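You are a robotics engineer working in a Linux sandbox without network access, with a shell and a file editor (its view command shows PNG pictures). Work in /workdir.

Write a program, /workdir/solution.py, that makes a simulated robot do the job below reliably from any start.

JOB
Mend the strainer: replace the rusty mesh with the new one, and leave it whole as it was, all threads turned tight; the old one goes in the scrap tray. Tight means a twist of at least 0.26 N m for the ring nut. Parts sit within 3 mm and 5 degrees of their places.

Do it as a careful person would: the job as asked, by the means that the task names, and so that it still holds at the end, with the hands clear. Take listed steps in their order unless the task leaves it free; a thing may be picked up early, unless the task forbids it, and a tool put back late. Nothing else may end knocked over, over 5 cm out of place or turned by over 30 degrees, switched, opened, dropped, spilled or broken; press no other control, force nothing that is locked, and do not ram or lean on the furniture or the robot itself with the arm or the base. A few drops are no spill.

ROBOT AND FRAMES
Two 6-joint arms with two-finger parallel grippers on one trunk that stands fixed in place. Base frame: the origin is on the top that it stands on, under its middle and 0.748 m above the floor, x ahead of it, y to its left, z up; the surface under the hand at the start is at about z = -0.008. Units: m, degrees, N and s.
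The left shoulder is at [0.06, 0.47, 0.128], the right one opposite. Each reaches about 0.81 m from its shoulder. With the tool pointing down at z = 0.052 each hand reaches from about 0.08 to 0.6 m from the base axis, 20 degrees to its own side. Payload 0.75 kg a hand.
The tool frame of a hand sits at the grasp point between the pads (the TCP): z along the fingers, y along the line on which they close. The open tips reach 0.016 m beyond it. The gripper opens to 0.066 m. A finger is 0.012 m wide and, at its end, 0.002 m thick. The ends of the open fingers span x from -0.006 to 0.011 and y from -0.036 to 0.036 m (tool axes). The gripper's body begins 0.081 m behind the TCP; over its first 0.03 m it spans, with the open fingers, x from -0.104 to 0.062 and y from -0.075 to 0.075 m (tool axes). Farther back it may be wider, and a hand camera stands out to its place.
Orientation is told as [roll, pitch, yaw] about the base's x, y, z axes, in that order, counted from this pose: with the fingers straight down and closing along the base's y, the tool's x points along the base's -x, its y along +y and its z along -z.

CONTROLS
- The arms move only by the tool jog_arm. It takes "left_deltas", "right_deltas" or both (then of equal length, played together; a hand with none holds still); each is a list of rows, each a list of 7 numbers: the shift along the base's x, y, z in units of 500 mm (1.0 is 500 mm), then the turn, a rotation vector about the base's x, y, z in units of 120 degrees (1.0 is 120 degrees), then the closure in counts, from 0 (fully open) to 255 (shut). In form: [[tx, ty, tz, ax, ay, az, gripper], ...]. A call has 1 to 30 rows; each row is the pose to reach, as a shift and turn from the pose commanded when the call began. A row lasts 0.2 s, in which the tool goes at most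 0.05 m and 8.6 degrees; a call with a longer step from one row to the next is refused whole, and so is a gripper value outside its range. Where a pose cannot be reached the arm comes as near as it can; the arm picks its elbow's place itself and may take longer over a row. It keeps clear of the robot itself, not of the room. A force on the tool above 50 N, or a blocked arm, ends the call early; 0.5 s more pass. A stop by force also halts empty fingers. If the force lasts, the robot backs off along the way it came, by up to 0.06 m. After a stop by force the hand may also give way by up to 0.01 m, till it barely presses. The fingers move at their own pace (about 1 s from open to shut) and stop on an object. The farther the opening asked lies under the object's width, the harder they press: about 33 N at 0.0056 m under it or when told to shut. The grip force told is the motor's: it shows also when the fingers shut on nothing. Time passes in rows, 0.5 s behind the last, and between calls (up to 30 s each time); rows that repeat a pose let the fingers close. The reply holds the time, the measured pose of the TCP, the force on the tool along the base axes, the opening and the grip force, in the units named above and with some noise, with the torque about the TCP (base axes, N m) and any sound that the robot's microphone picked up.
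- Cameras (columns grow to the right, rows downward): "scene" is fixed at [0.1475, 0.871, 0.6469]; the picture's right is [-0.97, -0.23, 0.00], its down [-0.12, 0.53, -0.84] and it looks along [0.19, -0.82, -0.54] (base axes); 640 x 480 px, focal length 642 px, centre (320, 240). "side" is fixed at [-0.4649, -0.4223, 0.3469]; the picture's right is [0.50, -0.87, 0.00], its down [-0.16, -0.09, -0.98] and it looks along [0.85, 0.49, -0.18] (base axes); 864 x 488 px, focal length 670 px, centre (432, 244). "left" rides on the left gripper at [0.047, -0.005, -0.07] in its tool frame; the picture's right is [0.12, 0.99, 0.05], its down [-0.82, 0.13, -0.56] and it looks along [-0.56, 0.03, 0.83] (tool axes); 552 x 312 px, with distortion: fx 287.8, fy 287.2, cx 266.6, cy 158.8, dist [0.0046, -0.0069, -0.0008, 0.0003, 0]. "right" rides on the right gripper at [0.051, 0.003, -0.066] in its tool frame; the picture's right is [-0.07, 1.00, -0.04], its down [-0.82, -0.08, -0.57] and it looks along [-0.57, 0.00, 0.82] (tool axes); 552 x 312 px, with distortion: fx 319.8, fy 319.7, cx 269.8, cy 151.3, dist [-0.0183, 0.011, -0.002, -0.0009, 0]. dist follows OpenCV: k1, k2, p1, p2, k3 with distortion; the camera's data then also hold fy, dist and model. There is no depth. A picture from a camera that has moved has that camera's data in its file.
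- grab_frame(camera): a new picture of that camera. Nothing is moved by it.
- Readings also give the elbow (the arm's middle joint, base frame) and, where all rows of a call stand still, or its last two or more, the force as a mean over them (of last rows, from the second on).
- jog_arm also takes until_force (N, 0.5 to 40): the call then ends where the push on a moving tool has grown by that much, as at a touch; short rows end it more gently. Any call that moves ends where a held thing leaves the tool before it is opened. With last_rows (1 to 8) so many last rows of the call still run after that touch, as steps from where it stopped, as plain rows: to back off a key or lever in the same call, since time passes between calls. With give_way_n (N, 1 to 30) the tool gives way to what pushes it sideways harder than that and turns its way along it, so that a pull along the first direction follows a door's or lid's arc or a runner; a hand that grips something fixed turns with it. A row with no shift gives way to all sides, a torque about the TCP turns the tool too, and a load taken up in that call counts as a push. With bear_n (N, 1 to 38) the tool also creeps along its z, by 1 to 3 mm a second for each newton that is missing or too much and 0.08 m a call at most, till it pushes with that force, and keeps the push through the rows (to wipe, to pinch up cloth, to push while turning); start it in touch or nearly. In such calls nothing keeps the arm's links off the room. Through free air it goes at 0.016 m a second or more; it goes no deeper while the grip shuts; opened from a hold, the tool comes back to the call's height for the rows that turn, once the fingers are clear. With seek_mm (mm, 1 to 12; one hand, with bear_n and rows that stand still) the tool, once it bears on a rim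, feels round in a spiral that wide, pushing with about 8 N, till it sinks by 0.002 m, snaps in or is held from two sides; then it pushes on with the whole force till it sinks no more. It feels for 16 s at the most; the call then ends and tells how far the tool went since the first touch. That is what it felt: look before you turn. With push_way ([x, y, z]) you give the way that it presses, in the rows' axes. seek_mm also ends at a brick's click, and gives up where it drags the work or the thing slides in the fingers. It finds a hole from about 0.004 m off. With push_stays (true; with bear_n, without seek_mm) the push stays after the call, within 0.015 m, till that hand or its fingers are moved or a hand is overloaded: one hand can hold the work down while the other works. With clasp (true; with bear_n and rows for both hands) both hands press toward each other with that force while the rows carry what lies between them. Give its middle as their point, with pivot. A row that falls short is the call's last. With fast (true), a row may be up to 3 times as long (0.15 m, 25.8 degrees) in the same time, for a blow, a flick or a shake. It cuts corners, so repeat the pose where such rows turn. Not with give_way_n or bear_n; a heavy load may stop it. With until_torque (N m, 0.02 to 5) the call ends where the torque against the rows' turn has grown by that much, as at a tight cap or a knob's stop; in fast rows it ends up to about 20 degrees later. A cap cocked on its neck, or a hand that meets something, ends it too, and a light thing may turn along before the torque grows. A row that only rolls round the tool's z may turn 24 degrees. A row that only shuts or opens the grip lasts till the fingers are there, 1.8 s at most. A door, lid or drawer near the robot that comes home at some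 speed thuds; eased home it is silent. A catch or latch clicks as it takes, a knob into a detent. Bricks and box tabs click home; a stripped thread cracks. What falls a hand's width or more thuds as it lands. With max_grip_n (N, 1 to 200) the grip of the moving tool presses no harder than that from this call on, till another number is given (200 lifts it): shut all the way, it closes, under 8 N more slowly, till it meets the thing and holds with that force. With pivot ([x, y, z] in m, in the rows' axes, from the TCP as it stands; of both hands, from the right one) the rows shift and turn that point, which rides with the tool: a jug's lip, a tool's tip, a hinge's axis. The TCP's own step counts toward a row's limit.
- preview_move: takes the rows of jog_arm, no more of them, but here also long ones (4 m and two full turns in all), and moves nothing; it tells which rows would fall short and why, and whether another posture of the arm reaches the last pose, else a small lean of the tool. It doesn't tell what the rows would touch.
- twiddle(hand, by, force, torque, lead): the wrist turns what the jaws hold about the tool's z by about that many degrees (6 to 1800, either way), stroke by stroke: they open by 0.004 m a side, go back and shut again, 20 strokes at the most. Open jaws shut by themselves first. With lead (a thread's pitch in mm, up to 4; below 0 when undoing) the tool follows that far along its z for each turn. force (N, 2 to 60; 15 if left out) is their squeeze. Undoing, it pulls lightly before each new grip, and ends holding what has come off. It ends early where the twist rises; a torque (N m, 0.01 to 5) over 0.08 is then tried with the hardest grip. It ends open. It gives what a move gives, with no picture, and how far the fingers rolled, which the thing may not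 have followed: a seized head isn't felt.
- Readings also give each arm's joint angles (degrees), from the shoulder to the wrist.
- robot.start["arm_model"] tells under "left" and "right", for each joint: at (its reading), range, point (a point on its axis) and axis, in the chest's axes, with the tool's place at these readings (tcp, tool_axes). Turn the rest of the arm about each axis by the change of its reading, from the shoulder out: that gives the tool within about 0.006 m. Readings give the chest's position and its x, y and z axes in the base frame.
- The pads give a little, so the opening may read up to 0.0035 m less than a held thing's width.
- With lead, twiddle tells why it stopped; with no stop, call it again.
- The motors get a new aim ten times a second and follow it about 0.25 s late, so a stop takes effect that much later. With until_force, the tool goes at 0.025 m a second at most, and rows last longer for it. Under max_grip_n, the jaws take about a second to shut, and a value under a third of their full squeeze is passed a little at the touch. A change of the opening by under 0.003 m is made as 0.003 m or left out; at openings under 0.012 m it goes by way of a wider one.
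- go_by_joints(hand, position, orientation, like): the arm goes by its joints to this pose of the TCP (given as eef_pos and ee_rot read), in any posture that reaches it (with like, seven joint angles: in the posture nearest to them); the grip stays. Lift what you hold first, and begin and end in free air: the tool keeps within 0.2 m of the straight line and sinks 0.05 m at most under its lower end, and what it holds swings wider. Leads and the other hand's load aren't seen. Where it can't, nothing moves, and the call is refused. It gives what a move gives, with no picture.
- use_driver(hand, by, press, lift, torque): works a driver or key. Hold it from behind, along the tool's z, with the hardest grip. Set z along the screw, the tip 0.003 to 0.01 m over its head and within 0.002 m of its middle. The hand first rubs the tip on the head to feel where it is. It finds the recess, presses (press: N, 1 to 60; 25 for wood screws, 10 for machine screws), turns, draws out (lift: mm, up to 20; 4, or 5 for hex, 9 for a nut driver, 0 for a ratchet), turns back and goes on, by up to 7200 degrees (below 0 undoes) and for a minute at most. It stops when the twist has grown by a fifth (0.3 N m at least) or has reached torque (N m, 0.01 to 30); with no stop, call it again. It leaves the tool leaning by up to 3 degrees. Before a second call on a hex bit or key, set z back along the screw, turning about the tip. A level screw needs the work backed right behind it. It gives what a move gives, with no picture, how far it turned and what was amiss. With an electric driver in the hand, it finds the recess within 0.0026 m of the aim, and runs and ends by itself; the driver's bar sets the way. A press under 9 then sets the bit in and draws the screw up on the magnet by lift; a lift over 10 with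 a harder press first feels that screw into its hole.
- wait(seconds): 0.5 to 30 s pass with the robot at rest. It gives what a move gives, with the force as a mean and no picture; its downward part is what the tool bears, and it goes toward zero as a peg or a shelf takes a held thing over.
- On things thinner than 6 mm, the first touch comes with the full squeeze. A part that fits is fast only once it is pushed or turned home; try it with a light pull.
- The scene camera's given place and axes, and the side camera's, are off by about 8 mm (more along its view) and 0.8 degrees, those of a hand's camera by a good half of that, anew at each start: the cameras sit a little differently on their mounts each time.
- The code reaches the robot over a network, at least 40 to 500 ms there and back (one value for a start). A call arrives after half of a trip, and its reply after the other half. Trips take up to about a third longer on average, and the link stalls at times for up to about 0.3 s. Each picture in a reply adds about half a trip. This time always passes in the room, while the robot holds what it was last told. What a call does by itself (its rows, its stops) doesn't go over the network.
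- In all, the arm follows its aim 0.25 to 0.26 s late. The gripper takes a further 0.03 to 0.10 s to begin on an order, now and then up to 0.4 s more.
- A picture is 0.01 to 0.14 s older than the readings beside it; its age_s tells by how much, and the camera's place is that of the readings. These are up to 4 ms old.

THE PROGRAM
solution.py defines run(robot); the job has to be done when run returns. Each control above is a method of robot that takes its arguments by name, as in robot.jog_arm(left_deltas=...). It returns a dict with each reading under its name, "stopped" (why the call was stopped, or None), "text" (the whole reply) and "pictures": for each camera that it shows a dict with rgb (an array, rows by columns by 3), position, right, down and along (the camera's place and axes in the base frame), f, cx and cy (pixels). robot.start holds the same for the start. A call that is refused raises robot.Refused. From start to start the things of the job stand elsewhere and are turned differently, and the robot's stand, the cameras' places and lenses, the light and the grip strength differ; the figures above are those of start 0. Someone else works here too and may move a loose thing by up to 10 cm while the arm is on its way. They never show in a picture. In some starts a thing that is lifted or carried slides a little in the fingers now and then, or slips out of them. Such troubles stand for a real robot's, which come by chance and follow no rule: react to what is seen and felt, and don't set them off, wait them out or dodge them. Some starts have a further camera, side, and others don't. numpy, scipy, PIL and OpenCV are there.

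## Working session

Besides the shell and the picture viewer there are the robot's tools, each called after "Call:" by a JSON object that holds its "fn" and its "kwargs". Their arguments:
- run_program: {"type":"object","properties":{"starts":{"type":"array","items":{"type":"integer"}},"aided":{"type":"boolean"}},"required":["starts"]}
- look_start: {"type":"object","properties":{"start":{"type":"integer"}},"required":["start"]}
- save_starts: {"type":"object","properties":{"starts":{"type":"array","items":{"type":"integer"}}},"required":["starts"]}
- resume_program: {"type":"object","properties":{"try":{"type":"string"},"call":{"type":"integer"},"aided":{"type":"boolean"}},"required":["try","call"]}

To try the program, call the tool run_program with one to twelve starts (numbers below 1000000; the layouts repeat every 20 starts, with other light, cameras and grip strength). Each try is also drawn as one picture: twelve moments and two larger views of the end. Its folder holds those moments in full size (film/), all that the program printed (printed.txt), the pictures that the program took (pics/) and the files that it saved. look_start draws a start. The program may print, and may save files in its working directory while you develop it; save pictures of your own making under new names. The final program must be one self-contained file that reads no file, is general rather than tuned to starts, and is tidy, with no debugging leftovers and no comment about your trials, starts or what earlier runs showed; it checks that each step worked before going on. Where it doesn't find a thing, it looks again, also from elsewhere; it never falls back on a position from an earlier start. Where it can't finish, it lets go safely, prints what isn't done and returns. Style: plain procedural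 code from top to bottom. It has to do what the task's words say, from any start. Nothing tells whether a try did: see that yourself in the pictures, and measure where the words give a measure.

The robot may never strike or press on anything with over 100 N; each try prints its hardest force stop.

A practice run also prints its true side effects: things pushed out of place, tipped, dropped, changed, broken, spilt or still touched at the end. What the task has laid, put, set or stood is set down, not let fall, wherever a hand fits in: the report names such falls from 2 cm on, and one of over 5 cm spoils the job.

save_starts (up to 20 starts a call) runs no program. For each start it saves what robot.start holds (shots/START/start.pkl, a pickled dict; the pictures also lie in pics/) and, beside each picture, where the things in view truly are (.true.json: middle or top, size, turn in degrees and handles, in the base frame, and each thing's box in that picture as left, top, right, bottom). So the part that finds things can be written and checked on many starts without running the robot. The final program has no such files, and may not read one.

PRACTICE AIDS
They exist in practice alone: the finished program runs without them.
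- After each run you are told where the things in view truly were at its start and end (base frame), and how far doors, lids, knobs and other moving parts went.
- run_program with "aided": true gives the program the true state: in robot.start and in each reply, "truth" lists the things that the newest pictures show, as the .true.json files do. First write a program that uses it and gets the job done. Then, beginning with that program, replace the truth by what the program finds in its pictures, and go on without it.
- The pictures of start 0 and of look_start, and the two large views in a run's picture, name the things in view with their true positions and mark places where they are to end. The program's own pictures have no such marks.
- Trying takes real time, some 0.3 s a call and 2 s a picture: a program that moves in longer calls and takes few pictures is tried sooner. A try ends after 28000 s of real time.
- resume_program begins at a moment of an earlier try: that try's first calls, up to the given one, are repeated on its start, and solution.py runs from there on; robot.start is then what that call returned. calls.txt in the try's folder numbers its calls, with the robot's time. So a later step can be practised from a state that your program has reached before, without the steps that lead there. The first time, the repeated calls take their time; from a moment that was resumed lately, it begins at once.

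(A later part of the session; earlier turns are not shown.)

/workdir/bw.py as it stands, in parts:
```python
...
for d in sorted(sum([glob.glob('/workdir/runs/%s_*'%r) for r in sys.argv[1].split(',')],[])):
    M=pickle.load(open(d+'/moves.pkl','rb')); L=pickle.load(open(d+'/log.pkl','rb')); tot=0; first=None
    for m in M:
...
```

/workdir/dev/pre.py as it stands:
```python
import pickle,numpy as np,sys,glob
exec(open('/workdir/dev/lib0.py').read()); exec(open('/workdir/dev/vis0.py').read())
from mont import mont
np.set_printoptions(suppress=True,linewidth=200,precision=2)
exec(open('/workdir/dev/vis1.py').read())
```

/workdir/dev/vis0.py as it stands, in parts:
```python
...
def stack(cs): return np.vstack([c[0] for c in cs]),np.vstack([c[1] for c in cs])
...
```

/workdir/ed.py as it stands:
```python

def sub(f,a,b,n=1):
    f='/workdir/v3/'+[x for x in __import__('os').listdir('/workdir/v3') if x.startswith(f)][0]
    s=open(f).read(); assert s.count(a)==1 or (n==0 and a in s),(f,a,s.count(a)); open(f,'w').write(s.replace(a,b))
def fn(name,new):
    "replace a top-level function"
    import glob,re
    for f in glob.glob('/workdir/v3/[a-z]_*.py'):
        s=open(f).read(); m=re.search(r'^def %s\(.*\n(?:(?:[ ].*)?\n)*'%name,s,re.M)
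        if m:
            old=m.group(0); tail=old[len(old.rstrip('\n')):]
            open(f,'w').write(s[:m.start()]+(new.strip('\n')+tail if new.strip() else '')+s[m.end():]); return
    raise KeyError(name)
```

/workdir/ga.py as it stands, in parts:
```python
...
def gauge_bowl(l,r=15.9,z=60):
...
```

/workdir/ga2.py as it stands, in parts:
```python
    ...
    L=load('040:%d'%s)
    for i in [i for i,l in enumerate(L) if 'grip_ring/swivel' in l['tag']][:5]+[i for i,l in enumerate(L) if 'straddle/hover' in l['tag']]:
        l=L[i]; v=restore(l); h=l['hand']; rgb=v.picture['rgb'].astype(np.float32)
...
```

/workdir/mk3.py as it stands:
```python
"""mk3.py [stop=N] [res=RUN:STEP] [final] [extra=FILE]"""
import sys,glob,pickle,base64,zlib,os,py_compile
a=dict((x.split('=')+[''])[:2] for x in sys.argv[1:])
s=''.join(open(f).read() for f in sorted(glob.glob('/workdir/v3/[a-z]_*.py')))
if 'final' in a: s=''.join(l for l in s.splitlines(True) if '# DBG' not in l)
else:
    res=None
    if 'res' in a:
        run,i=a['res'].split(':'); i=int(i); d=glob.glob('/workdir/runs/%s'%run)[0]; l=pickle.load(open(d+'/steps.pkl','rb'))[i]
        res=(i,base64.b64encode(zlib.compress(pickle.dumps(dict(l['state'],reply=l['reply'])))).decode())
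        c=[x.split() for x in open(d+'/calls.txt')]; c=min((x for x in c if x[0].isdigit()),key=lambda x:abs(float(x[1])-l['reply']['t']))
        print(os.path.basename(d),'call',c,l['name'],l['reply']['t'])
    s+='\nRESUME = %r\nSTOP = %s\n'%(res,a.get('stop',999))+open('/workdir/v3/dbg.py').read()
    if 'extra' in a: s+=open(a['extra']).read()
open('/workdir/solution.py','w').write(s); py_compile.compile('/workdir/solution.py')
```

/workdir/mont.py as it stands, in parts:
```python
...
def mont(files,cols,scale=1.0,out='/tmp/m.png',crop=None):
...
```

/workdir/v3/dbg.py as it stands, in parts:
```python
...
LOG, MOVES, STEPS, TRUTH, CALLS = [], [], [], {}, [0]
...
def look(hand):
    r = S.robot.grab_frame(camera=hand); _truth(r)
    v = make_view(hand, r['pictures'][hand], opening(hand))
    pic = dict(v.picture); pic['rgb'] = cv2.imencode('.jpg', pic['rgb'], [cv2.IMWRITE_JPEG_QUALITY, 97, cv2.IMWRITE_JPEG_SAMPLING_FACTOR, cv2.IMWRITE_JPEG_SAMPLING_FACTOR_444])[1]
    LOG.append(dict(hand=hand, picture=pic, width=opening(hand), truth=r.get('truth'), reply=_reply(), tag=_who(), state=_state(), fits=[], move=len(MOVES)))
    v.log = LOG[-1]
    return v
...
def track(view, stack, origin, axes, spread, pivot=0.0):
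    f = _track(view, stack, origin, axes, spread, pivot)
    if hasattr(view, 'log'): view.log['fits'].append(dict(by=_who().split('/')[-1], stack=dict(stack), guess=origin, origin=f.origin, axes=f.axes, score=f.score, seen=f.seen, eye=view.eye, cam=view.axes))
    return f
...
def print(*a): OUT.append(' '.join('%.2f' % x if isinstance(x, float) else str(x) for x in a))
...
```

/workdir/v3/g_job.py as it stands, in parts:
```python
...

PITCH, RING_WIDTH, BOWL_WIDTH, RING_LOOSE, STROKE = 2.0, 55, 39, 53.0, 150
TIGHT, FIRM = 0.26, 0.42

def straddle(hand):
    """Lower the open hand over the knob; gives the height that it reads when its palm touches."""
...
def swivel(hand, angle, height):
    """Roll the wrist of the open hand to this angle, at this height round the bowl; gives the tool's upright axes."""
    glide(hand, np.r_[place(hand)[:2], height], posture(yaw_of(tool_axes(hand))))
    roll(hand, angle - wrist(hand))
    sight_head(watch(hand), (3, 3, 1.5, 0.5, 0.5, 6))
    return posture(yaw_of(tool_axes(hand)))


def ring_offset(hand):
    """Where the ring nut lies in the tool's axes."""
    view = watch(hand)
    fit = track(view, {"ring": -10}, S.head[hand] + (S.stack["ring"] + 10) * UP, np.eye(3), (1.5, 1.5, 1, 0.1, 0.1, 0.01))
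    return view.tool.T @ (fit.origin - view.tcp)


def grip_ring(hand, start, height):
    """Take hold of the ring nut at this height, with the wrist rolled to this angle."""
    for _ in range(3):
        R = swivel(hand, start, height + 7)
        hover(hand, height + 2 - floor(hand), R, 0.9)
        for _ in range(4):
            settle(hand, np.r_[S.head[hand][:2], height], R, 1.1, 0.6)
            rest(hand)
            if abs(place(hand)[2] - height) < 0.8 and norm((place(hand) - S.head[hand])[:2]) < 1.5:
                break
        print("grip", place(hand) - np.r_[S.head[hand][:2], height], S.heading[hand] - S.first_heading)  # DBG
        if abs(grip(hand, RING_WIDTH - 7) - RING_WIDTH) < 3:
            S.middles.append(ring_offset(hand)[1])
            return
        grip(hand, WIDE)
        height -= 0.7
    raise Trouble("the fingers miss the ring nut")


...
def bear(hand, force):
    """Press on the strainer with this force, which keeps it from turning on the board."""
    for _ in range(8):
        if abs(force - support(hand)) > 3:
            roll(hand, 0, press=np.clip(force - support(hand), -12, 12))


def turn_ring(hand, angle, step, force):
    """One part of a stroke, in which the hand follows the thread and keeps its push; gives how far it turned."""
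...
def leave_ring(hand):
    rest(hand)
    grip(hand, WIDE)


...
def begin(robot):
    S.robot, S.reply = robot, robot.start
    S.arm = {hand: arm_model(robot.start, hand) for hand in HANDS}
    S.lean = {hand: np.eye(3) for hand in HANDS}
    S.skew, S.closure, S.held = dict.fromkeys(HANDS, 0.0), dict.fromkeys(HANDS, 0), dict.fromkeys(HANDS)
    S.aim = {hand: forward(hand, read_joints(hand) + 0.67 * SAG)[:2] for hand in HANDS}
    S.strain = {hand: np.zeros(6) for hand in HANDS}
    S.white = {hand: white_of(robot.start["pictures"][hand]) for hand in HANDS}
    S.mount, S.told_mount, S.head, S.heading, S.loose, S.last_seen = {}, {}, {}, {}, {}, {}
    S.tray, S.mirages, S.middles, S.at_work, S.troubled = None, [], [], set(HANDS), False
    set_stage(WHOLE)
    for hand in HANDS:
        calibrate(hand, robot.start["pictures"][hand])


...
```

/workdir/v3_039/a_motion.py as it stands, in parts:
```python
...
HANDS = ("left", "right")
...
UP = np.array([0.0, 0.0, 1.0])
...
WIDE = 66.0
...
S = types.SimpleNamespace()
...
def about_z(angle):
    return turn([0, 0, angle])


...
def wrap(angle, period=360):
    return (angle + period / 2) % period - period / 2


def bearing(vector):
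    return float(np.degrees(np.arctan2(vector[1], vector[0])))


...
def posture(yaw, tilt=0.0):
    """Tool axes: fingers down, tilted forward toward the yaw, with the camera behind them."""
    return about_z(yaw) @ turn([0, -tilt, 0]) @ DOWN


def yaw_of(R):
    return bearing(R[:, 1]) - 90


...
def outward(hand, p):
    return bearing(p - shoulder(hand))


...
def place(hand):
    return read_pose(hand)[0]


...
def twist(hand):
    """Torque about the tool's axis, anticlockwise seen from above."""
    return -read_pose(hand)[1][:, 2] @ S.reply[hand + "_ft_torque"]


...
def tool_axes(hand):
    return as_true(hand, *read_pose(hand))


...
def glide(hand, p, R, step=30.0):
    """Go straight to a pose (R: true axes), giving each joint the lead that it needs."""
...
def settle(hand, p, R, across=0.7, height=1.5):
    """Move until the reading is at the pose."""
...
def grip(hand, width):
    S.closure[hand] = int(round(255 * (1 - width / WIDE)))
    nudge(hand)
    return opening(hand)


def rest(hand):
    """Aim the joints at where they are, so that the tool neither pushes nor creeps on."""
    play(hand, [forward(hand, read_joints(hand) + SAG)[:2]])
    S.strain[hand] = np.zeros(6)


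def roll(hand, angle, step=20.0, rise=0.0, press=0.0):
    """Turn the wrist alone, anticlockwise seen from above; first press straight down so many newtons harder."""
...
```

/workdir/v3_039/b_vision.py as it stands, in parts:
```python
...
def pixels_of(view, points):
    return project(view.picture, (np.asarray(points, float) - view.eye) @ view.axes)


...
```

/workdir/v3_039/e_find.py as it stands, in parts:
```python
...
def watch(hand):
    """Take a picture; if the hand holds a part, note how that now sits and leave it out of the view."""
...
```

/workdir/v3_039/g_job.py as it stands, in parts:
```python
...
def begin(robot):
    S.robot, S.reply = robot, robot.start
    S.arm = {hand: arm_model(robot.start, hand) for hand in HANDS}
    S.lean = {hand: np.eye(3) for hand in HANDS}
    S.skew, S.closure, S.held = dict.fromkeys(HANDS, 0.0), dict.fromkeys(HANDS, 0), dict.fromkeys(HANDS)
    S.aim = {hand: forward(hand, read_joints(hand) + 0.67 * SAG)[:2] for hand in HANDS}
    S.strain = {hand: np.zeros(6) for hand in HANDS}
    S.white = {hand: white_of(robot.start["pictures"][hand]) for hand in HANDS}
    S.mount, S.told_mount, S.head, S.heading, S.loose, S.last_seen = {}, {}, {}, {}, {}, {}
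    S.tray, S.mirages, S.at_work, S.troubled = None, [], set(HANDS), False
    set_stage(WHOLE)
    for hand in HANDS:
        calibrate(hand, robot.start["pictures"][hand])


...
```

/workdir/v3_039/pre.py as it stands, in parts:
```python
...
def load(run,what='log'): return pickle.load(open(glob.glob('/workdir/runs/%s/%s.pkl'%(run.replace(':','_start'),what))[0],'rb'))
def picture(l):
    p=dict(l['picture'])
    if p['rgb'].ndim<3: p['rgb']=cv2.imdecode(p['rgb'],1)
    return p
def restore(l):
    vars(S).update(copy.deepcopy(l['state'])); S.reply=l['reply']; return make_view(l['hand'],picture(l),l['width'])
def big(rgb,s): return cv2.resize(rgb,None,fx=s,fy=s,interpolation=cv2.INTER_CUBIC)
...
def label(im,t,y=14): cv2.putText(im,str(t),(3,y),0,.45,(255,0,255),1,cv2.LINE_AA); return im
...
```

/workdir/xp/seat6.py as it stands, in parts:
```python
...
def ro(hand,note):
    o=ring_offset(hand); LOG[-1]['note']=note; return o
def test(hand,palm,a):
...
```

```bash
cd /workdir && cp -r v3 v3_042 && python3 - <<'E'
from ed import *
fn('ring_offset','''
def ring_and_bowl(hand):
    """In the tool's axes: where the ring nut lies, and how far off its middle the bowl's mouth shows through the clear wall."""
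    view = watch(hand)
    height = S.stack["ring"] - MOUTH_HEIGHT
    ring = track(view, {"ring": height}, S.head[hand] + MOUTH_HEIGHT * UP, np.eye(3), (1.5, 1.5, 1, 0.1, 0.1, 0.01)).origin
    angles, steps = np.radians(np.arange(-64, 65, 2)), np.linspace(-2.4, 2.4, 161)
    ways = np.c_[np.cos(angles), np.sin(angles)]
    points = ring + (MOUTH_RADIUS + steps)[:, None] * (ways @ view.tool[:, :2].T * [1, 1, 0])[:, None]
    blue = view.picture["rgb"] @ np.float32([-0.45, 0, 1])
    fan = cv2.remap(blue, pixels_of(view, points).astype(np.float32), None, cv2.INTER_CUBIC, borderMode=cv2.BORDER_REPLICATE)
    slopes = np.maximum(np.gradient(cv2.GaussianBlur(fan, (0, 0), sigmaX=10, sigmaY=1), steps, axis=1), 0)
    shifts = np.mgrid[-1.8:1.8:121j, -1.5:1.5:101j].reshape(2, -1).T
    score = sum(np.interp(shifts @ way, steps, slope / (slope.max() + 5)) for way, slope in zip(ways, slopes))
    return (view.tool.T @ (ring - view.tcp))[:2], shifts[score.argmax()]
''')
sub('g_','TIGHT, FIRM = 0.26, 0.42','MOUTH_RADIUS, MOUTH_HEIGHT = 15.9, 60\nTIGHT, FIRM = 0.26, 0.42')
sub('g_','            S.middles.append(ring_offset(hand)[1])\n','')
sub('g_','S.tray, S.mirages, S.middles, S.at_work, S.troubled = None, [], [], set(HANDS), False','S.tray, S.mirages, S.at_work, S.troubled = None, [], set(HANDS), False')
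E
cat > ga4.py <<'E'
exec(open('/workdir/ga.py').read().split("if __name__")[0])
D=[]
for s in range(5):
    L=load('040:%d'%s)
    for i in [i for i,l in enumerate(L) if 'centre_bowl/ring_offset' in l['tag']][:14]:
        l=L[i]; old=gauge_bowl(l)[2]; v=restore(l); watch=lambda h:v
        r,e=ring_and_bowl(l['hand']); D.append(e-old)
        if s<2: print(s,i,'%.0f'%l['width'],r,e,old)
print(np.mean(D,0),np.std(D,0))
E
python3 ga4.py
```

```text
0 34 66 [3.2 0.2] [0.63 0.39] [0.67 0.37]
0 35 39 [4.11 0.17] [ 0.54 -0.12] [ 0.58 -0.14]
0 37 66 [ 4.65 -0.69] [0.12 0.66] [0.17 0.64]
0 38 66 [ 4.72 -0.25] [0.06 0.6 ] [0.08 0.59]
0 39 66 [ 4.8 -0.2] [0.   0.54] [0.03 0.56]
0 40 66 [4.59 0.9 ] [-0.06  0.51] [-0.06  0.64]
0 41 66 [4.31 0.37] [0.06 0.57] [0.1  0.58]
0 42 66 [4.25 0.26] [0.09 0.6 ] [0.11 0.61]
0 43 66 [4.18 0.91] [0.03 0.69] [0.08 0.67]
0 44 66 [ 3.92 -0.23] [0.24 0.69] [0.26 0.64]
0 45 66 [4.3  0.09] [0.12 0.66] [0.13 0.63]
0 46 39 [4.27 0.08] [0.03 0.21] [0.06 0.17]
0 53 66 [2.03 0.35] [ 0.72 -0.03] [ 0.75 -0.05]
0 54 66 [2.2  0.17] [ 0.72 -0.12] [ 0.74 -0.15]
1 34 66 [ 3.21 -0.37] [0.45 0.48] [0.49 0.47]
1 35 66 [3.52 0.04] [0.42 0.51] [0.47 0.49]
1 36 39 [3.49 0.63] [ 0.42 -0.3 ] [ 0.46 -0.31]
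1 37 66 [ 3.43 -0.03] [ 0.45 -0.15] [ 0.5  -0.18]
1 38 39 [3.57 0.13] [0.36 0.06] [0.41 0.05]
1 40 66 [2.12 0.62] [0.   0.93] [-0.09  0.67]
1 41 66 [ 1.91 -0.42] [0.18 0.93] [0.13 0.79]
1 42 66 [3.   0.05] [0.06 0.9 ] [-0.01  0.7 ]
1 43 39 [1.9  0.02] [0.03 0.75] [-0.07  0.53]
1 50 66 [ 2.88 -0.3 ] [-0.24  0.72] [-0.16  0.71]
1 51 66 [ 3.04 -0.18] [-0.3   0.78] [-0.22  0.76]
1 52 66 [2.94 0.64] [-0.39  0.75] [-0.3   0.74]
1 53 66 [2.99 0.74] [-0.21  0.72] [-0.12  0.7 ]
1 54 66 [ 2.83 -0.92] [-0.15  0.69] [-0.06  0.67]
[-0.04  0.02] [0.04 0.06]
```

```bash
cd /workdir && cat > ga5.py <<'E'
exec(open('/workdir/v3/pre.py').read())
np.set_printoptions(precision=2)
for s in (0,1):
    L=load('040:%d'%s); M=load('040:%d'%s,'moves')
    for i in [i for i,l in enumerate(L) if 'centre_bowl/ring_offset' in l['tag']][:22]:
        l=L[i]; v=restore(l); o=l['fits'][-1]['origin']; m=M[l['move']-1]
        print(s,i,'%.0f'%l['width'],(v.tool.T@(o-v.tcp))[:2],'world',(about_z(-outward(l['hand'],o))@(o-L[34]['fits'][-1]['origin'])),'dq',m['q1']-m['q0'],m['by'].split('/')[-2])
E
python3 ga5.py
```

```text
0 34 66 [3.2  0.19] world [0. 0. 0.] dq [-0.03 -0.08  0.08  0.    0.1  -0.02] centre_bowl
0 35 39 [4.12 0.16] world [-0.08 -0.14 -0.34] dq [-0.02 -0.    0.05 -0.   -0.25 -0.02] grip
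0 37 66 [ 4.66 -0.68] world [-0.75  0.06  0.32] dq [-0.01 -0.06  0.17  0.   -0.1  -0.01] centre_bowl
0 38 66 [ 4.73 -0.25] world [-0.61  0.17  0.25] dq [ 0.03  0.02 -0.03 -0.03  0.21  9.75] centre_bowl
0 39 66 [ 4.81 -0.2 ] world [-0.51  0.28  0.18] dq [-0.02  0.    0.    0.02  0.08  4.89] centre_bowl
0 40 66 [4.6 0.9] world [-0.72  0.14  0.14] dq [ 0.   -0.02  0.02  0.   -0.18  3.91] centre_bowl
0 41 66 [4.32 0.38] world [-0.76  0.36  0.1 ] dq [ 0.03  0.03 -0.05 -0.02 -0.   -8.37] centre_bowl
0 42 66 [4.26 0.27] world [-0.54  0.36  0.13] dq [ 0.06 -0.04  0.04 -0.09 -0.11 -2.92] centre_bowl
0 43 66 [4.19 0.92] world [-0.9   0.23  0.09] dq [-0.01  0.03  0.   -0.01 -0.18 -1.72] centre_bowl
0 44 66 [ 3.93 -0.22] world [-0.67  0.03  0.58] dq [  0.01  -0.02  -0.01   0.16   0.12 -10.94] centre_bowl
0 45 66 [4.3  0.11] world [-0.73  0.34  0.17] dq [-0.04 -0.   -0.11 -0.08  0.13  4.68] centre_bowl
0 46 39 [4.29 0.08] world [-0.62  0.47 -0.31] dq [-0.02  0.05 -0.08  0.02  0.12  0.37] grip
0 53 66 [2.03 0.35] world [-0.56  0.09 -0.49] dq [-0.07 -0.01 -0.06  0.2   0.17 -0.11] centre_bowl
0 54 66 [2.19 0.18] world [-0.52  0.03 -0.44] dq [ 0.03 -0.04  0.02 -0.06 -0.02 -5.95] centre_bowl
0 55 39 [2.24 0.  ] world [-0.58  0.18 -0.43] dq [-0.03 -0.    0.   -0.   -0.   -0.03] grip
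0 57 66 [ 3.12 -0.13] world [-1.37  0.63  0.29] dq [ 0.01 -0.04  0.04 -0.   -0.1  -0.09] centre_bowl
0 58 66 [ 3.16 -0.1 ] world [-1.34  0.65  0.54] dq [ 0.01 -0.02  0.03 -0.08  0.12  4.54] centre_bowl
0 59 66 [3.15 0.01] world [-1.17  0.45  0.26] dq [-0.   -0.    0.03  0.03  0.03  4.29] centre_bowl
0 60 66 [ 3.17 -0.16] world [-1.22  0.48  0.07] dq [-0.03  0.05 -0.15  0.05  0.23  2.37] centre_bowl
0 61 66 [2.91 1.08] world [-1.41  0.62  0.08] dq [ 0.02 -0.03  0.04 -0.05 -0.25  5.43] centre_bowl
0 62 66 [3.33 0.04] world [-1.17  0.56  0.08] dq [ -0.    -0.01   0.02  -0.05   0.03 -14.3 ] centre_bowl
0 63 66 [3.34 0.98] world [-1.37  0.62  0.47] dq [ 0.03  0.02  0.02 -0.05 -0.28  1.15] centre_bowl
1 34 66 [ 3.24 -0.36] world [0. 0. 0.] dq [-0.01 -0.06  0.09 -0.11 -0.12 -0.07] centre_bowl
1 35 66 [3.56 0.05] world [-0.17  0.21  0.38] dq [ 0.01  0.01 -0.01  0.07 -0.04  6.39] centre_bowl
1 36 39 [3.53 0.65] world [-0.01  0.36  0.29] dq [-0.04  0.04 -0.06  0.11  0.1   0.32] grip
1 37 66 [ 3.46 -0.01] world [0.18 0.25 0.01] dq [ 0.04 -0.05  0.07 -0.23 -0.09  0.13] grip
1 38 39 [3.62 0.13] world [-0.27  0.45  0.09] dq [ 0.07  0.02 -0.03 -0.11  0.02  0.01] grip
1 40 66 [2.11 0.65] world [-1.22  0.41  0.63] dq [-0.04 -0.06  0.13  0.22 -0.27 -0.03] centre_bowl
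1 41 66 [ 1.91 -0.39] world [-0.82  0.57  0.61] dq [ -0.     0.03  -0.04   0.02   0.14 -14.81] centre_bowl
1 42 66 [3.01 0.07] world [-1.1   0.25  0.86] dq [-0.02 -0.02  0.03 -0.02 -0.04 10.79] centre_bowl
1 43 39 [1.89 0.04] world [-1.08  0.53  0.55] dq [ 0.04 -0.01  0.01 -0.02 -0.02  0.75] grip
1 50 66 [ 2.86 -0.3 ] world [-0.91  1.51 -0.23] dq [ 0.05 -0.   -0.   -0.11 -0.    0.09] centre_bowl
1 51 66 [ 3.03 -0.17] world [-0.84  1.77 -0.12] dq [ 0.02  0.05 -0.07 -0.1   0.09  7.06] centre_bowl
1 52 66 [2.93 0.65] world [-0.97  1.69 -0.16] dq [ 0.01 -0.02  0.01  0.12  0.01  3.87] centre_bowl
1 53 66 [2.99 0.75] world [-0.94  1.66 -0.34] dq [  0.03  -0.07   0.08   0.08  -0.09 -10.6 ] centre_bowl
1 54 66 [ 2.81 -0.92] world [-0.73  1.56 -0.24] dq [  0.     0.04  -0.06  -0.08   0.09 -12.57] centre_bowl
1 55 66 [ 2.94 -0.17] world [-0.72  1.5  -0.22] dq [-0.07 -0.03  0.04 -0.03 -0.01 13.84] centre_bowl
1 56 66 [ 3.05 -0.31] world [-0.91  1.72 -0.1 ] dq [-0.02  0.   -0.    0.12  0.    4.24] centre_bowl
1 57 66 [ 3.13 -0.16] world [-0.94  1.5  -0.14] dq [-0.02 -0.01  0.02 -0.2  -0.02  7.06] centre_bowl
1 58 66 [3.2  0.74] world [-1.12  1.66 -0.14] dq [ 0.03 -0.03  0.04  0.1  -0.12  3.89] centre_bowl
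1 59 66 [ 3.29 -0.29] world [-0.98  1.44 -0.25] dq [  0.03   0.03  -0.04  -0.13   0.06 -11.23] centre_bowl
1 61 66 [3.33 0.33] world [-2.08  1.68  0.74] dq [-0.13  0.02 -0.05  0.33  0.04 -0.25] centre_bowl
1 62 66 [3.35 0.01] world [-2.09  1.89  0.71] dq [ 0.02  0.   -0.01 -0.02  0.02 -4.27] centre_bowl
1 63 39 [ 3.42 -0.17] world [-1.94  1.96  0.5 ] dq [ 0.02 -0.    0.   -0.1  -0.   -0.25] grip
```

```bash
cd /workdir && python3 - <<'E'
from ed import *
fn('centre_bowl','''
def centre_bowl(hand, palm, spin):
    """Turn the loose bowl a little, then pinch it from two sides by turns until it shows in the nut's middle from both.
    The hand stands a little off the axis, so that rolling the wrist shifts the fingers finely."""
    for side in range(6):
        R = swivel(hand, 90 * (side % 2), palm + 14)
        settle(hand, np.r_[(S.head[hand] - 3 * R[:, 0])[:2], palm + 11], R, 0.6, 1)
        rest(hand)
        if spin and not side:
            grip(hand, BOWL_WIDTH - 2)
            roll(hand, spin)
            grip(hand, BOWL_WIDTH + 8)
        rec = []  # DBG
        for pinches in range(15):
            ring, bowl = ring_and_bowl(hand)
            rec.append('%.2f,%.2f(%.1f)' % (*bowl, ring[1]))  # DBG
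            if abs(bowl[1]) < (0.1 if pinches else 0.14):
                break
            roll(hand, bearing([8, bowl[1] if pinches else -ring[1]]))
            grip(hand, BOWL_WIDTH)
            grip(hand, BOWL_WIDTH + 8)
        grip(hand, WIDE)
        print("  pinch", *rec)  # DBG
        if side and not pinches:
            return
''')
sub('g_','2.0, 55, 39, 53.0','2.0, 55, 38, 53.0')
E
cat > xp/seat8.py <<'E'

def tr():
    look(S.worker); g=lambda n: TRUTH[n]['yaw']; h=g('strainer head')
    return wrap(g('ring nut')-h), wrap(g('strainer bowl')-h)
def test(hand,palm):
    a,b=tr(); e=ring_and_bowl(hand)[1]; w=yaw_of(tool_axes(hand))-TRUTH['strainer head']['yaw']
    grip_ring(hand,30,palm+3.6); bear(hand,10); rec=[]
    if a>40: a+=turn_ring(hand,34-a,10,10)
    while a>-40 and twist(hand)<.5 and len(rec)<60:
        a+=turn_ring(hand,-1.5,15,10); rec.append((a,twist(hand)))
        if twist(hand)>.45 and a<4: break
    back=[]; c=a
    while c<a+8:
        c+=turn_ring(hand,1.2,15,10); back.append((c,twist(hand)))
    turn_ring(hand,70-c,10,8)
    leave_ring(hand); glide(hand,np.r_[place(hand)[:2],palm+11],posture(yaw_of(tool_axes(hand)))); e2=ring_and_bowl(hand)[1]
    print('TEST',repr(dict(b=float(b),e=e.tolist(),w=float(w),e2=e2.tolist(),w2=float(yaw_of(tool_axes(hand))-TRUTH['strainer head']['yaw']),rec=np.round(rec,2).tolist(),back=np.round(back,2).tolist())))
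def open_up():
    hand=S.worker
    palm=straddle(hand); test(hand,palm); test(hand,palm)
    for i in range(9):
        centre_bowl(hand,palm,5); test(hand,palm)
    raise SystemError
E
python3 mk3.py extra=xp/seat8.py
```

```text
(no output)
```

Call:
{"fn": "run_program", "kwargs": {"starts": [0,1,2], "aided": true}}

```text
start 0: the program ran to its end; ended at 1809 s after 1485 calls; force stops 0; side effects: none; picture: runs/043_start0/film.png
truly, at the start (base frame, m): new mesh middle [0.179, -0.057, 0.028], turned 170.0 degrees; swirl plug middle [0.251, 0.028, 0.104], turned -91.0 degrees; strainer bowl middle [0.251, 0.028, 0.098], turned -91.0 degrees; ring nut middle [0.251, 0.028, 0.057], turned -91.0 degrees; drain knob middle [0.251, 0.028, 0.142], turned -91.0 degrees; rusty mesh middle [0.251, 0.028, 0.074], turned -91.0 degrees; scrap top [0.351, -0.157, 0.004], turned 83.0 degrees; strainer head middle [0.251, 0.028, 0.03], turned -91.0 degrees; strainer board middle [0.312, 0.033, -0.004], turned -95.0 degrees; scrap tray middle [0.351, -0.157, 0.011], turned 83.0 degrees; teal t-shirt middle [0.581, -0.168, 0.024], its own corners (two of the hem, then the upper outer ends) [[0.66, -0.171, -0.006], [0.587, -0.172, -0.006], [0.541, -0.065, -0.007], [0.628, -0.249, -0.007]], the middle of its top edge [0.499, -0.137, -0.003], 20% lying open; strainer leaflet middle [0.627, 0.222, 0.125], turned -100.0 degrees
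truly, at the end (base frame, m): new mesh middle [0.18, -0.055, 0.028], turned 170.0 degrees; swirl plug middle [0.254, 0.037, 0.104], turned -94.0 degrees; strainer bowl middle [0.254, 0.037, 0.098], turned -58.0 degrees; ring nut middle [0.254, 0.037, 0.057], turned -23.0 degrees; drain knob middle [0.254, 0.037, 0.142], turned -58.0 degrees; rusty mesh middle [0.254, 0.037, 0.074], turned -94.0 degrees; scrap top [0.352, -0.155, 0.004], turned 83.0 degrees; scrap tray middle [0.352, -0.155, 0.011], turned 83.0 degrees; strainer head middle [0.254, 0.037, 0.03], turned -94.0 degrees; folded teal t-shirt middle [0.517, -0.446, 0.028], turned 85.0 degrees; strainer board middle [0.314, 0.035, -0.004], turned -96.0 degrees; folded teal t-shirt middle [0.516, -0.441, 0.006], turned 84.0 degrees; linen tray middle [0.517, -0.443, -0.002], turned 85.0 degrees
Trouble: the left arm was stopped: stopped in row 2 (left hand): the held thing left the tool; the commanded pose is now the measured one.
Trouble: the left arm was stopped: stopped in row 2 (left hand): the held thing left the tool; the commanded pose is now the measured one.
Trouble: the left arm was stopped: stopped in row 2 (left hand): the held thing left the tool; the commanded pose is now the measured one.
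Trouble: the left arm was stopped: stopped in row 2 (left hand): the held thing left the tool; the commanded pose is now the measured one.
Trouble: the left arm was stopped: stopped in row 2 (left hand): the held thing left the tool; the commanded pose is now the measured one.
Not done: open the strainer.
Not done: draw the plug.
Not done: take the old mesh out.
Not done: put the old mesh in the tray.
Not done: fit the new mesh.
Not done: fit the plug.
Not done: press the plug home.
Not done: fit the bowl.
Not done: tighten the ring nut. steps 3 t 1809.3 L 195 M 1285

start 1: the program ran to its end; ended at 2224 s after 1538 calls; force stops 0; side effects: none; picture: runs/043_start1/film.png
truly, at the start (base frame, m): new mesh middle [0.253, -0.095, 0.035], turned 156.0 degrees; swirl plug middle [0.211, 0.106, 0.112], turned -94.0 degrees; strainer bowl middle [0.211, 0.106, 0.105], turned -94.0 degrees; ring nut middle [0.211, 0.106, 0.064], turned -94.0 degrees; drain knob middle [0.211, 0.106, 0.149], turned -94.0 degrees; rusty mesh middle [0.211, 0.106, 0.081], turned -94.0 degrees; scrap top [0.361, -0.063, 0.012], turned 101.0 degrees; scrap tray middle [0.361, -0.063, 0.019], turned 101.0 degrees; strainer leaflet middle [0.529, 0.331, 0.132], turned -85.0 degrees; strainer head middle [0.211, 0.106, 0.038], turned -94.0 degrees; strainer board middle [0.282, 0.099, 0.004], turned -79.0 degrees; teal t-shirt middle [0.598, -0.015, 0.032], its own corners (two of the hem, then the upper outer ends) [[0.674, 0.005, 0.001], [0.605, -0.017, 0.001], [0.53, 0.072, 0.001], [0.667, -0.08, 0.001]], the middle of its top edge [0.511, -0.009, 0.005], 20% lying open
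truly, at the end (base frame, m): new mesh middle [0.255, -0.092, 0.035], turned 156.0 degrees; swirl plug middle [0.219, 0.124, 0.112], turned -103.0 degrees; strainer bowl middle [0.22, 0.124, 0.105], turned -49.0 degrees; ring nut middle [0.219, 0.125, 0.065], turned -32.0 degrees; drain knob middle [0.22, 0.124, 0.149], turned -49.0 degrees; rusty mesh middle [0.219, 0.124, 0.081], turned -103.0 degrees; scrap top [0.363, -0.061, 0.012], turned 101.0 degrees; strainer head middle [0.219, 0.125, 0.038], turned -103.0 degrees; strainer board middle [0.285, 0.102, 0.004], turned -79.0 degrees; strainer leaflet middle [0.529, 0.331, 0.132], turned -85.0 degrees; scrap tray middle [0.363, -0.061, 0.019], turned 101.0 degrees
Trouble: the left arm was stopped: stopped in row 2 (left hand): the held thing left the tool; the commanded pose is now the measured one.
Trouble: the left arm was stopped: stopped in row 2 (left hand): the held thing left the tool; the commanded pose is now the measured one.
Trouble: the left arm was stopped: stopped in row 2 (left hand): the held thing left the tool; the commanded pose is now the measured one.
Trouble: the left arm was stopped: stopped in row 2 (left hand): the held thing left the tool; the commanded pose is now the measured one.
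Trouble: the left arm was stopped: stopped in row 2 (left hand): the held thing left the tool; the commanded pose is now the measured one.
Not done: open the strainer.
Not done: draw the plug.
Not done: take the old mesh out.
Not done: put the old mesh in the tray.
Not done: fit the new mesh.
Not done: fit the plug.
Not done: press the plug home.
Not done: fit the bowl.
Not done: tighten the ring nut. steps 3 t 2223.9 L 186 M 1347

start 2: the program ran to its end; ended at 1078 s after 997 calls; force stops 0; side effects: none; picture: runs/043_start2/film.png
truly, at the start (base frame, m): new mesh middle [0.145, 0.042, 0.03], turned 1.0 degrees; swirl plug middle [0.199, -0.047, 0.106], turned -109.0 degrees; strainer bowl middle [0.199, -0.047, 0.1], turned -109.0 degrees; ring nut middle [0.199, -0.047, 0.059], turned -109.0 degrees; drain knob middle [0.199, -0.047, 0.143], turned -109.0 degrees; rusty mesh middle [0.199, -0.047, 0.076], turned -109.0 degrees; scrap top [0.24, -0.184, 0.006], turned 173.0 degrees; scrap tray middle [0.24, -0.184, 0.013], turned 173.0 degrees; strainer head middle [0.199, -0.047, 0.032], turned -109.0 degrees; strainer board middle [0.263, -0.032, -0.002], turned -100.0 degrees; teal t-shirt middle [0.516, -0.253, 0.026], its own corners (two of the hem, then the upper outer ends) [[0.595, -0.262, -0.004], [0.522, -0.258, -0.004], [0.484, -0.148, -0.005], [0.556, -0.338, -0.005]], the middle of its top edge [0.437, -0.216, -0.001], 20% lying open; strainer leaflet middle [0.582, 0.11, 0.127], turned -103.0 degrees; folded teal t-shirt middle [0.43, -0.526, 0.029], turned 81.0 degrees; folded teal t-shirt middle [0.43, -0.52, 0.008], turned 79.0 degrees
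truly, at the end (base frame, m): new mesh middle [0.143, 0.042, 0.03], turned 1.0 degrees; swirl plug middle [0.183, -0.048, 0.106], turned -123.0 degrees; strainer bowl middle [0.183, -0.047, 0.1], turned -92.0 degrees; ring nut middle [0.183, -0.048, 0.059], turned -51.0 degrees; drain knob middle [0.183, -0.047, 0.143], turned -92.0 degrees; rusty mesh middle [0.183, -0.048, 0.076], turned -123.0 degrees; scrap top [0.237, -0.184, 0.006], turned 173.0 degrees; scrap tray middle [0.237, -0.184, 0.013], turned 173.0 degrees; strainer head middle [0.183, -0.048, 0.032], turned -123.0 degrees; folded teal t-shirt middle [0.43, -0.526, 0.029], turned 81.0 degrees; folded teal t-shirt middle [0.43, -0.52, 0.008], turned 79.0 degrees; teal t-shirt middle [0.516, -0.253, 0.026], its own corners (two of the hem, then the upper outer ends) [[0.595, -0.262, -0.004], [0.522, -0.258, -0.004], [0.484, -0.148, -0.005], [0.556, -0.338, -0.005]], the middle of its top edge [0.437, -0.216, -0.001], 20% lying open; strainer board middle [0.261, -0.032, -0.002], turned -100.0 degrees; linen tray middle [0.431, -0.523, 0.0], turned 80.0 degrees
Trouble: the right arm was stopped: stopped in row 2 (right hand): the held thing left the tool; the commanded pose is now the measured one.
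Trouble: the right arm was stopped: stopped in row 2 (right hand): the held thing left the tool; the commanded pose is now the measured one.
Trouble: the right arm was stopped: stopped in row 2 (right hand): the held thing left the tool; the commanded pose is now the measured one.
Trouble: the right arm was stopped: stopped in row 2 (right hand): the held thing left the tool; the commanded pose is now the measured one.
Trouble: the right arm was stopped: stopped in row 2 (right hand): the held thing left the tool; the commanded pose is now the measured one.
Not done: open the strainer.
Not done: draw the plug.
Not done: take the old mesh out.
Not done: put the old mesh in the tray.
Not done: fit the new mesh.
Not done: fit the plug.
Not done: press the plug home.
Not done: fit the bowl.
Not done: tighten the ring nut. steps 3 t 1077.5 L 120 M 872
```

```bash
cd /workdir && for d in runs/043*; do echo == $d; grep '!!' $d/out.txt | cut -c1-90;  grep 'pinch' $d/out.txt | sed 's/\b0\././g' | cut -c1-260 | head -12; done
cat > tp.py <<'E'
exec(open('/workdir/v3/pre.py').read())
ims=[]
for d in sorted(glob.glob('/workdir/runs/%s_*'%sys.argv[1])):
  for t in open(d+'/out.txt'):
    if not t.startswith('TEST'): continue
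    t=eval(t[5:]); im=np.full((100,300,3),255,np.uint8); X=lambda a:int((35-a)*4); Y=lambda t:int(92-abs(t)*150)
    cv2.line(im,(X(0),0),(X(0),150),(200,200,200))
    for y in (0,.26): cv2.line(im,(0,Y(y)),(560,Y(y)),(200,200,200))
    for k,c in (('rec',(0,0,0)),('back',(255,0,0))): cv2.polylines(im,[np.array([[X(a),Y(y)] for a,y in t[k]])],False,c,1,cv2.LINE_AA)
    im[:,-1]=0; im[-1]=0
    ims.append(label(im,'%s b%.0f e%.2f,%.2f > %.2f,%.2f'%(d[-1],t['b'],*t['e'],*t['e2'])))
mont(ims,5)
E
python3 tp.py 043
```

```text
== runs/043_start0
   !! 223.60 left open_up/centre_bowl/grip/nudge stopped in row 2 (left hand): the held th
   !! 633.20 left open_up/centre_bowl/grip/nudge stopped in row 2 (left hand): the held th
   !! 1206.90 left open_up/centre_bowl/grip/nudge stopped in row 2 (left hand): the held t
   !! 1451.10 left open_up/centre_bowl/grip/nudge stopped in row 2 (left hand): the held t
   !! 1799.10 left open_up/centre_bowl/grip/nudge stopped in row 2 (left hand): the held t
  pinch -.66,-.48(.5) -.60,-.51(.6) -.66,-.09(.2)
  pinch .06,-.51(-.3) .21,.75(-.6) .09,-.30(.8) .00,-.69(.8) -.06,-.09(-.1)
  pinch -.30,.00(.5)
  pinch .39,-.24(.3) .24,-.24(.6) .21,-.30(.5) .24,-.30(.3) -.06,.00(-.1)
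  pinch .48,.09(.1)
  pinch -.03,.66(.5) .00,.06(.3)
  pinch -.21,-.03(-.9)
  pinch .39,-.45(.5) .36,-.54(.6) .30,-.69(.7) .30,-.72(.8) .27,-.63(.7) .21,-.42(.2) .18,-.15(.0) .15,.06(.0)
  pinch -.18,.30(.5) -.24,-.09(-.0)
  pinch -.33,.15(.7) -.39,.18(-.1) -.81,.21(-.3) -.57,.33(-.2) -.51,.18(-.1) -.45,.21(-.3) -.51,.09(-.2)
  pinch -.15,-.33(1.0) -.24,-.42(.1) -.15,.27(.1) -.06,.93(-.8) -.18,.84(-.7) -.33,-.45(.5) -.27,-.18(.3) -.27,-.21(.6) -.30,-.30(.4) -.27,-.36(-.1) -.18,.54(-.3) -.24,.84(-.7) -.39,-.63(.9) -.36,-.54(1.0) -.36,.18(.4)
  pinch -.42,.36(-.6) -.54,.54(-.4) -.36,.27(-.2) -.54,.27(-.1) -.39,.27(-.1) -.33,.15(.0) -.45,.09(.1)
== runs/043_start1
   !! 238.40 left open_up/centre_bowl/grip/nudge stopped in row 2 (left hand): the held th
   !! 446.30 left open_up/centre_bowl/grip/nudge stopped in row 2 (left hand): the held th
   !! 1240.70 left open_up/centre_bowl/grip/nudge stopped in row 2 (left hand): the held t
   !! 1521.00 left open_up/centre_bowl/grip/nudge stopped in row 2 (left hand): the held t
   !! 2213.20 left open_up/centre_bowl/grip/nudge stopped in row 2 (left hand): the held t
  pinch -.12,.51(-.8) -.24,.48(-.8) -.24,.36(-.7) -.27,.21(-.4) -.21,.03(-.4)
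  pinch .06,.36(-.2) .00,.48(-.1) -.18,.39(-.0) -.30,.09(.3)
  pinch -.39,.18(-.2) -.39,.12(.6) -.45,.12(.8) -.45,-.30(-.0) -.42,-.27(-.2) -.48,-.12(-.4) -.51,.48(-1.0) -.57,.45(-.3) -.57,.00(-.3)
  pinch -.03,-.03(.7)
  pinch -.60,.45(-.3) -.60,.36(.5) -.69,-.18(-.0) -.69,.06(-.5)
  pinch -.15,-.03(.5)
  pinch -.81,-.06(-.2)
  pinch .00,-.15(-.7) .00,.90(-.4) -.18,.72(-.0) -.06,.00(.2)
  pinch -.42,.00(-.7)
  pinch -.24,-.03(.7)
  pinch -.06,.09(-.7)
  pinch -.33,.09(.1)
== runs/043_start2
   !! 161.30 right open_up/centre_bowl/grip/nudge stopped in row 2 (right hand): the held 
   !! 362.90 right open_up/centre_bowl/grip/nudge stopped in row 2 (right hand): the held 
   !! 589.70 right open_up/centre_bowl/grip/nudge stopped in row 2 (right hand): the held 
   !! 894.30 right open_up/centre_bowl/grip/nudge stopped in row 2 (right hand): the held 
   !! 1066.10 right open_up/centre_bowl/grip/nudge stopped in row 2 (right hand): the held
  pinch .24,-.51(.3) .54,.09(-.4)
  pinch -.30,-.45(.5) -.15,-.18(.3) -.12,.00(-.0)
  pinch .18,-.03(.2)
  pinch -.36,-.72(.8) -.24,-.57(.4) -.27,-.06(.1)
  pinch -.18,.27(-.1) -.12,.03(.0)
```

View /tmp/m.png

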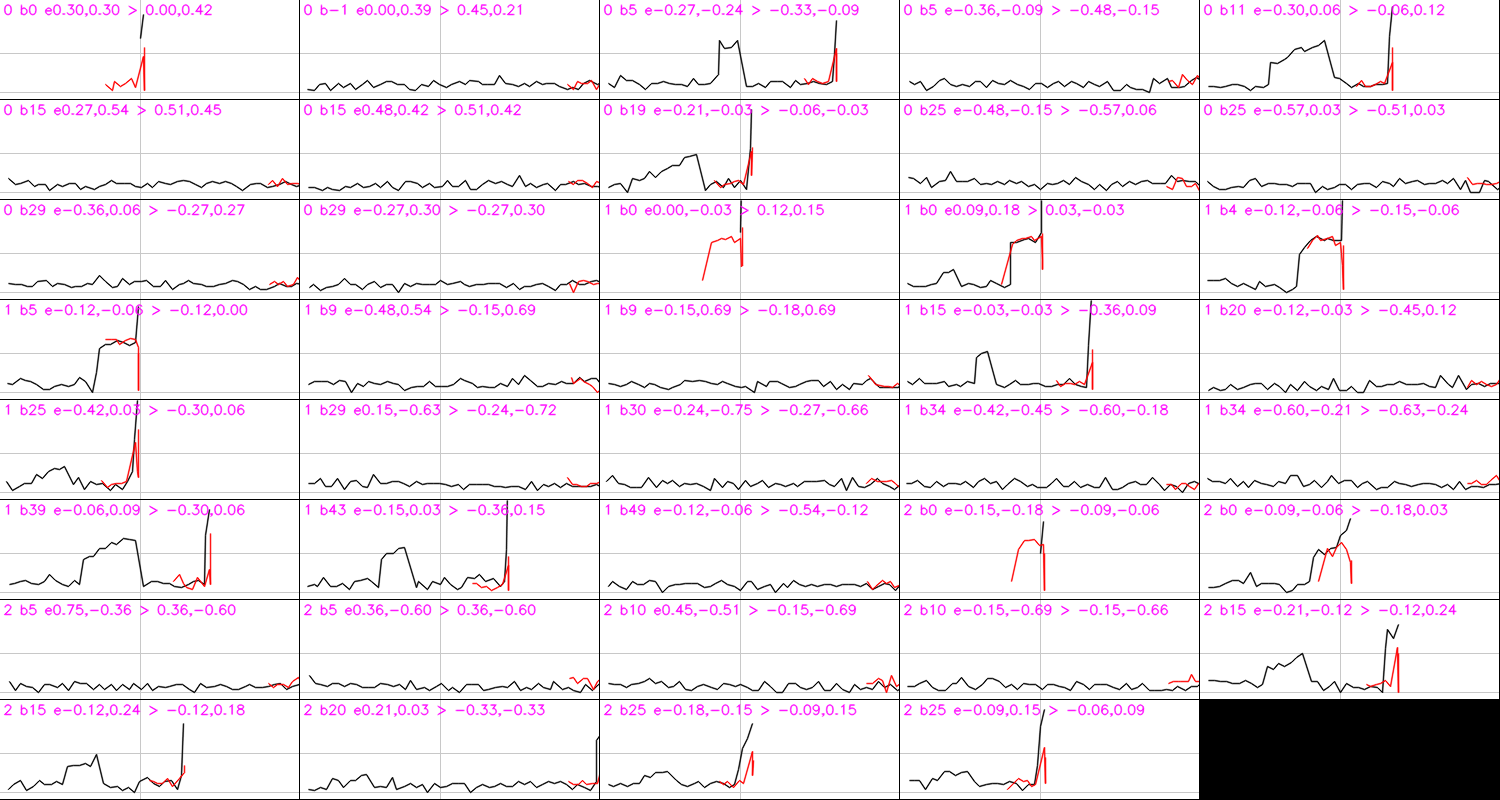

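```bash
cd /workdir && cat > ga6.py <<'E'
exec(open('/workdir/ga.py').read().split("if __name__")[0])
for d in sorted(glob.glob('runs/03[34]_*')+glob.glob('runs/04[23]_*')):
    L=pickle.load(open(d+'/log.pkl','rb')); s=''
    I=[i for i,l in enumerate(L) if 'straddle/hover' in l['tag']]
    if not I: continue
    I=[i for k,i in enumerate(I) if i==I[0]+k]
    for i in I:
        l=L[i]; v=restore(l); h=l['hand']
        if v.tcp[2]-S.head[h][2]>95: continue
        watch=lambda h:v; s+=' %s %s'%(ring_and_bowl(h)[1],gauge_bowl(l)[2])
    s+=' |'
    for i in [i for i,l in enumerate(L) if 'grip_ring' in l['tag']][:5]:
        l=L[i]; v=restore(l); s+=' %s'%ring_and_bowl(h)[1]
    print(d[5:].replace('_start',':'),h[0],s.replace('0.','.'))
E
python3 ga6.py
```

```text
Traceback (most recent call last):
  File "/workdir/ga6.py", line 8, in <module>
    l=L[i]; v=restore(l); h=l['hand']
              ~~~~~~~^^^
  File "<string>", line 12, in restore
  File "/workdir/v3/b_vision.py", line 123, in make_view
    tool = as_true(hand, p, R)
  File "/workdir/v3/a_motion.py", line 172, in as_true
    return lean(hand, p) @ R @ about_z(S.skew[hand])
                                       ^^^^^^
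AttributeError: 'types.SimpleNamespace' object has no attribute 'skew'
```

```bash
cd /workdir && sed -i 's/^for d in sorted/S.skew=dict(left=0,right=0)\nfor d in sorted/' ga6.py && python3 ga6.py
```

```text
033:0 l  [.06 .09] [-.08  .06] | [.12 .09] [.24 .12] [.15 .06] [.21 .06] [.18 .  ]
033:1 l  [.   .06] [-.13  .1 ] | [-.12  .03] [-.06  .03] [-.06 -.09] [ .03 -.06] [-.09  .09]
033:13 l  [.06 .06] [-.09  .06] | [.09 .06] [.15 .09] [.15 .03] [.12 .06] [-.24  .36]
033:17 l  [-.09 -.24] [-.13 -.11] | [-.03 -.06] [.21 .03] [-.09  .51] [-.12  .57] [-.15  .57]
033:19 r  [.09 .06] [-.03  .  ] | [.96 .24] [.9  .27] [.6  .18] [.66 .18] [.66 .18]
033:2 r  [.24 .  ] [.14 .01] | [1.23 .69] [.9  .63] [.87 .3 ] [.78 .33] [.75 .33]
033:3 l  [-.06 -.09] [-.21 -.04] | [ .15 -.09] [ .18 -.09] [.03 .  ] [.03 .03] [-.12  .06]
033:32 l  [ .   -.12] [-.07 -.04] | [-.03  .15] [.18 .15] [.27 .09] [.18 .12] [.15 .  ]
033:4 l  [-.18  .06] [-.32  .09] | [-.15 -.12] [. .] [-.24 -1.5 ] [.27 .18] [.24 .21]
033:9 l  [.09 .09] [-.08  .04] [.03 .  ] [-.1  -.02] | [.   .06] [.12 .09] [.03 .06] [-.03  .  ] [-.12  .06]
034:10013 l  [-.03  .  ] [-.14 -.  ] | [.33 .87] [.51 .99] [.48 .54] [.48 .57] [.45 .63]
034:1005 l  [-.06  .12] [-.21  .05] | [-.09  .12] [-.15  .12] [-.06  .03] [-.03  .12] [-.06  .06]
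034:2006 l  [.03 .03] [-.1 -. ] | [-.15 -.03] [.03 .  ] [.06 .  ] [ .03 -.03] [-.06 -.06]
034:3007 l  [-.15 -.03] [-.25  .02] | [ .39 -.18] [ .54 -.21] [ .81 -.36] [ .81 -.36] [ .72 -.3 ]
034:4008 r  [-.21 -.15] [-.26 -.01] [-.18 -.09] [-.26 -.01] | [-.21 -.06] [-.12  .  ] [-.33  .03] [-.27  .03] [-.36  .03]
034:6011 r  [-.06 -.06] [-.19 -.08] | [.06 .21] [.09 .27] [.06 .24] [.15 .33] [.09 .36]
034:7014 r  [.15 .06] [.05 .05] | [.36 .36] [.18 .33] [.18 .3 ] [.18 .27] [.03 .3 ]
034:8015 r  [.12 .18] [-.07  .02] | [-.09 -.03] [-.03 -.03] [-.18 -.06] [-.09 -.03] [-.18 -.03]
034:9002 r  [-.15 -.24] [-.18 -.14] | [-.15 -.06] [-.12 -.06] [-.09 -.03] [-.15  .  ] [. .]
042:0 l  [.15 .09] [.   .02] | [ .   -.12] [ .12 -.03] [.09 .  ] [.03 .06] [ .09 -.06]
042:1 l  [.   .03] [-.12  .08] | [-.15  .  ] [-.12  .  ] [-.12 -.03] [-.21  .06] [-.12  .03]
042:3 l  [ .   -.06] [-.18 -.02] | [-.39 -.27] [-.33 -.21] [-.3  -.24] [-.21 -.3 ] [-.21 -.24]
042:4 l  [-.06  .03] [-.21  .05] | [-.09 -.12] [-.03  .03] [. .] [-.06 -.03] [-.03  .03]
043:0 l  [.09 .12] [-.04  .1 ] | [.54 .15] [.54 .15] [.51 .21] [.48 .21] [-.36  .03]
043:1 l  [-.03  .09] [-.14  .13] | [-.06 -.03] [ .03 -.03] [.03 .  ] [.03 .06] [-.21 -.09]
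043:2 r  [-.15 -.24] [-.16 -.07] [.   .06] [-.16 -.05] | [-.12 -.06] [-.15 -.06] [-.18  .06] [-.12  .06] [ .48 -.57]
```

```bash
cd /workdir && cat > ga7.py <<'E'
exec(open('/workdir/v3/pre.py').read())
ims=[]
for run in ('043:0','043:1','043:2'):
    L=load(run); I=[i for i,l in enumerate(L) if 'centre_bowl/ring_and' in l['tag']]
    for i in (I[2],):
        l=L[i]; v=restore(l); h=l['hand']; ring=l['fits'][-1]['origin']
        ims.append(big(v.picture['rgb'][:220,110:430],2.5))
        A=np.radians(np.linspace(-110,110,800)); R=np.linspace(8,32,550)
        P=ring+R[:,None,None]*(np.c_[np.cos(A),np.sin(A)]@v.tool[:,:2].T*[1,1,0])
        ims.append(cv2.remap(v.picture['rgb'],pixels_of(v,P).astype(np.float32),None,cv2.INTER_CUBIC))
mont(ims,2)
E
python3 ga7.py
```

```text
(no output)
```

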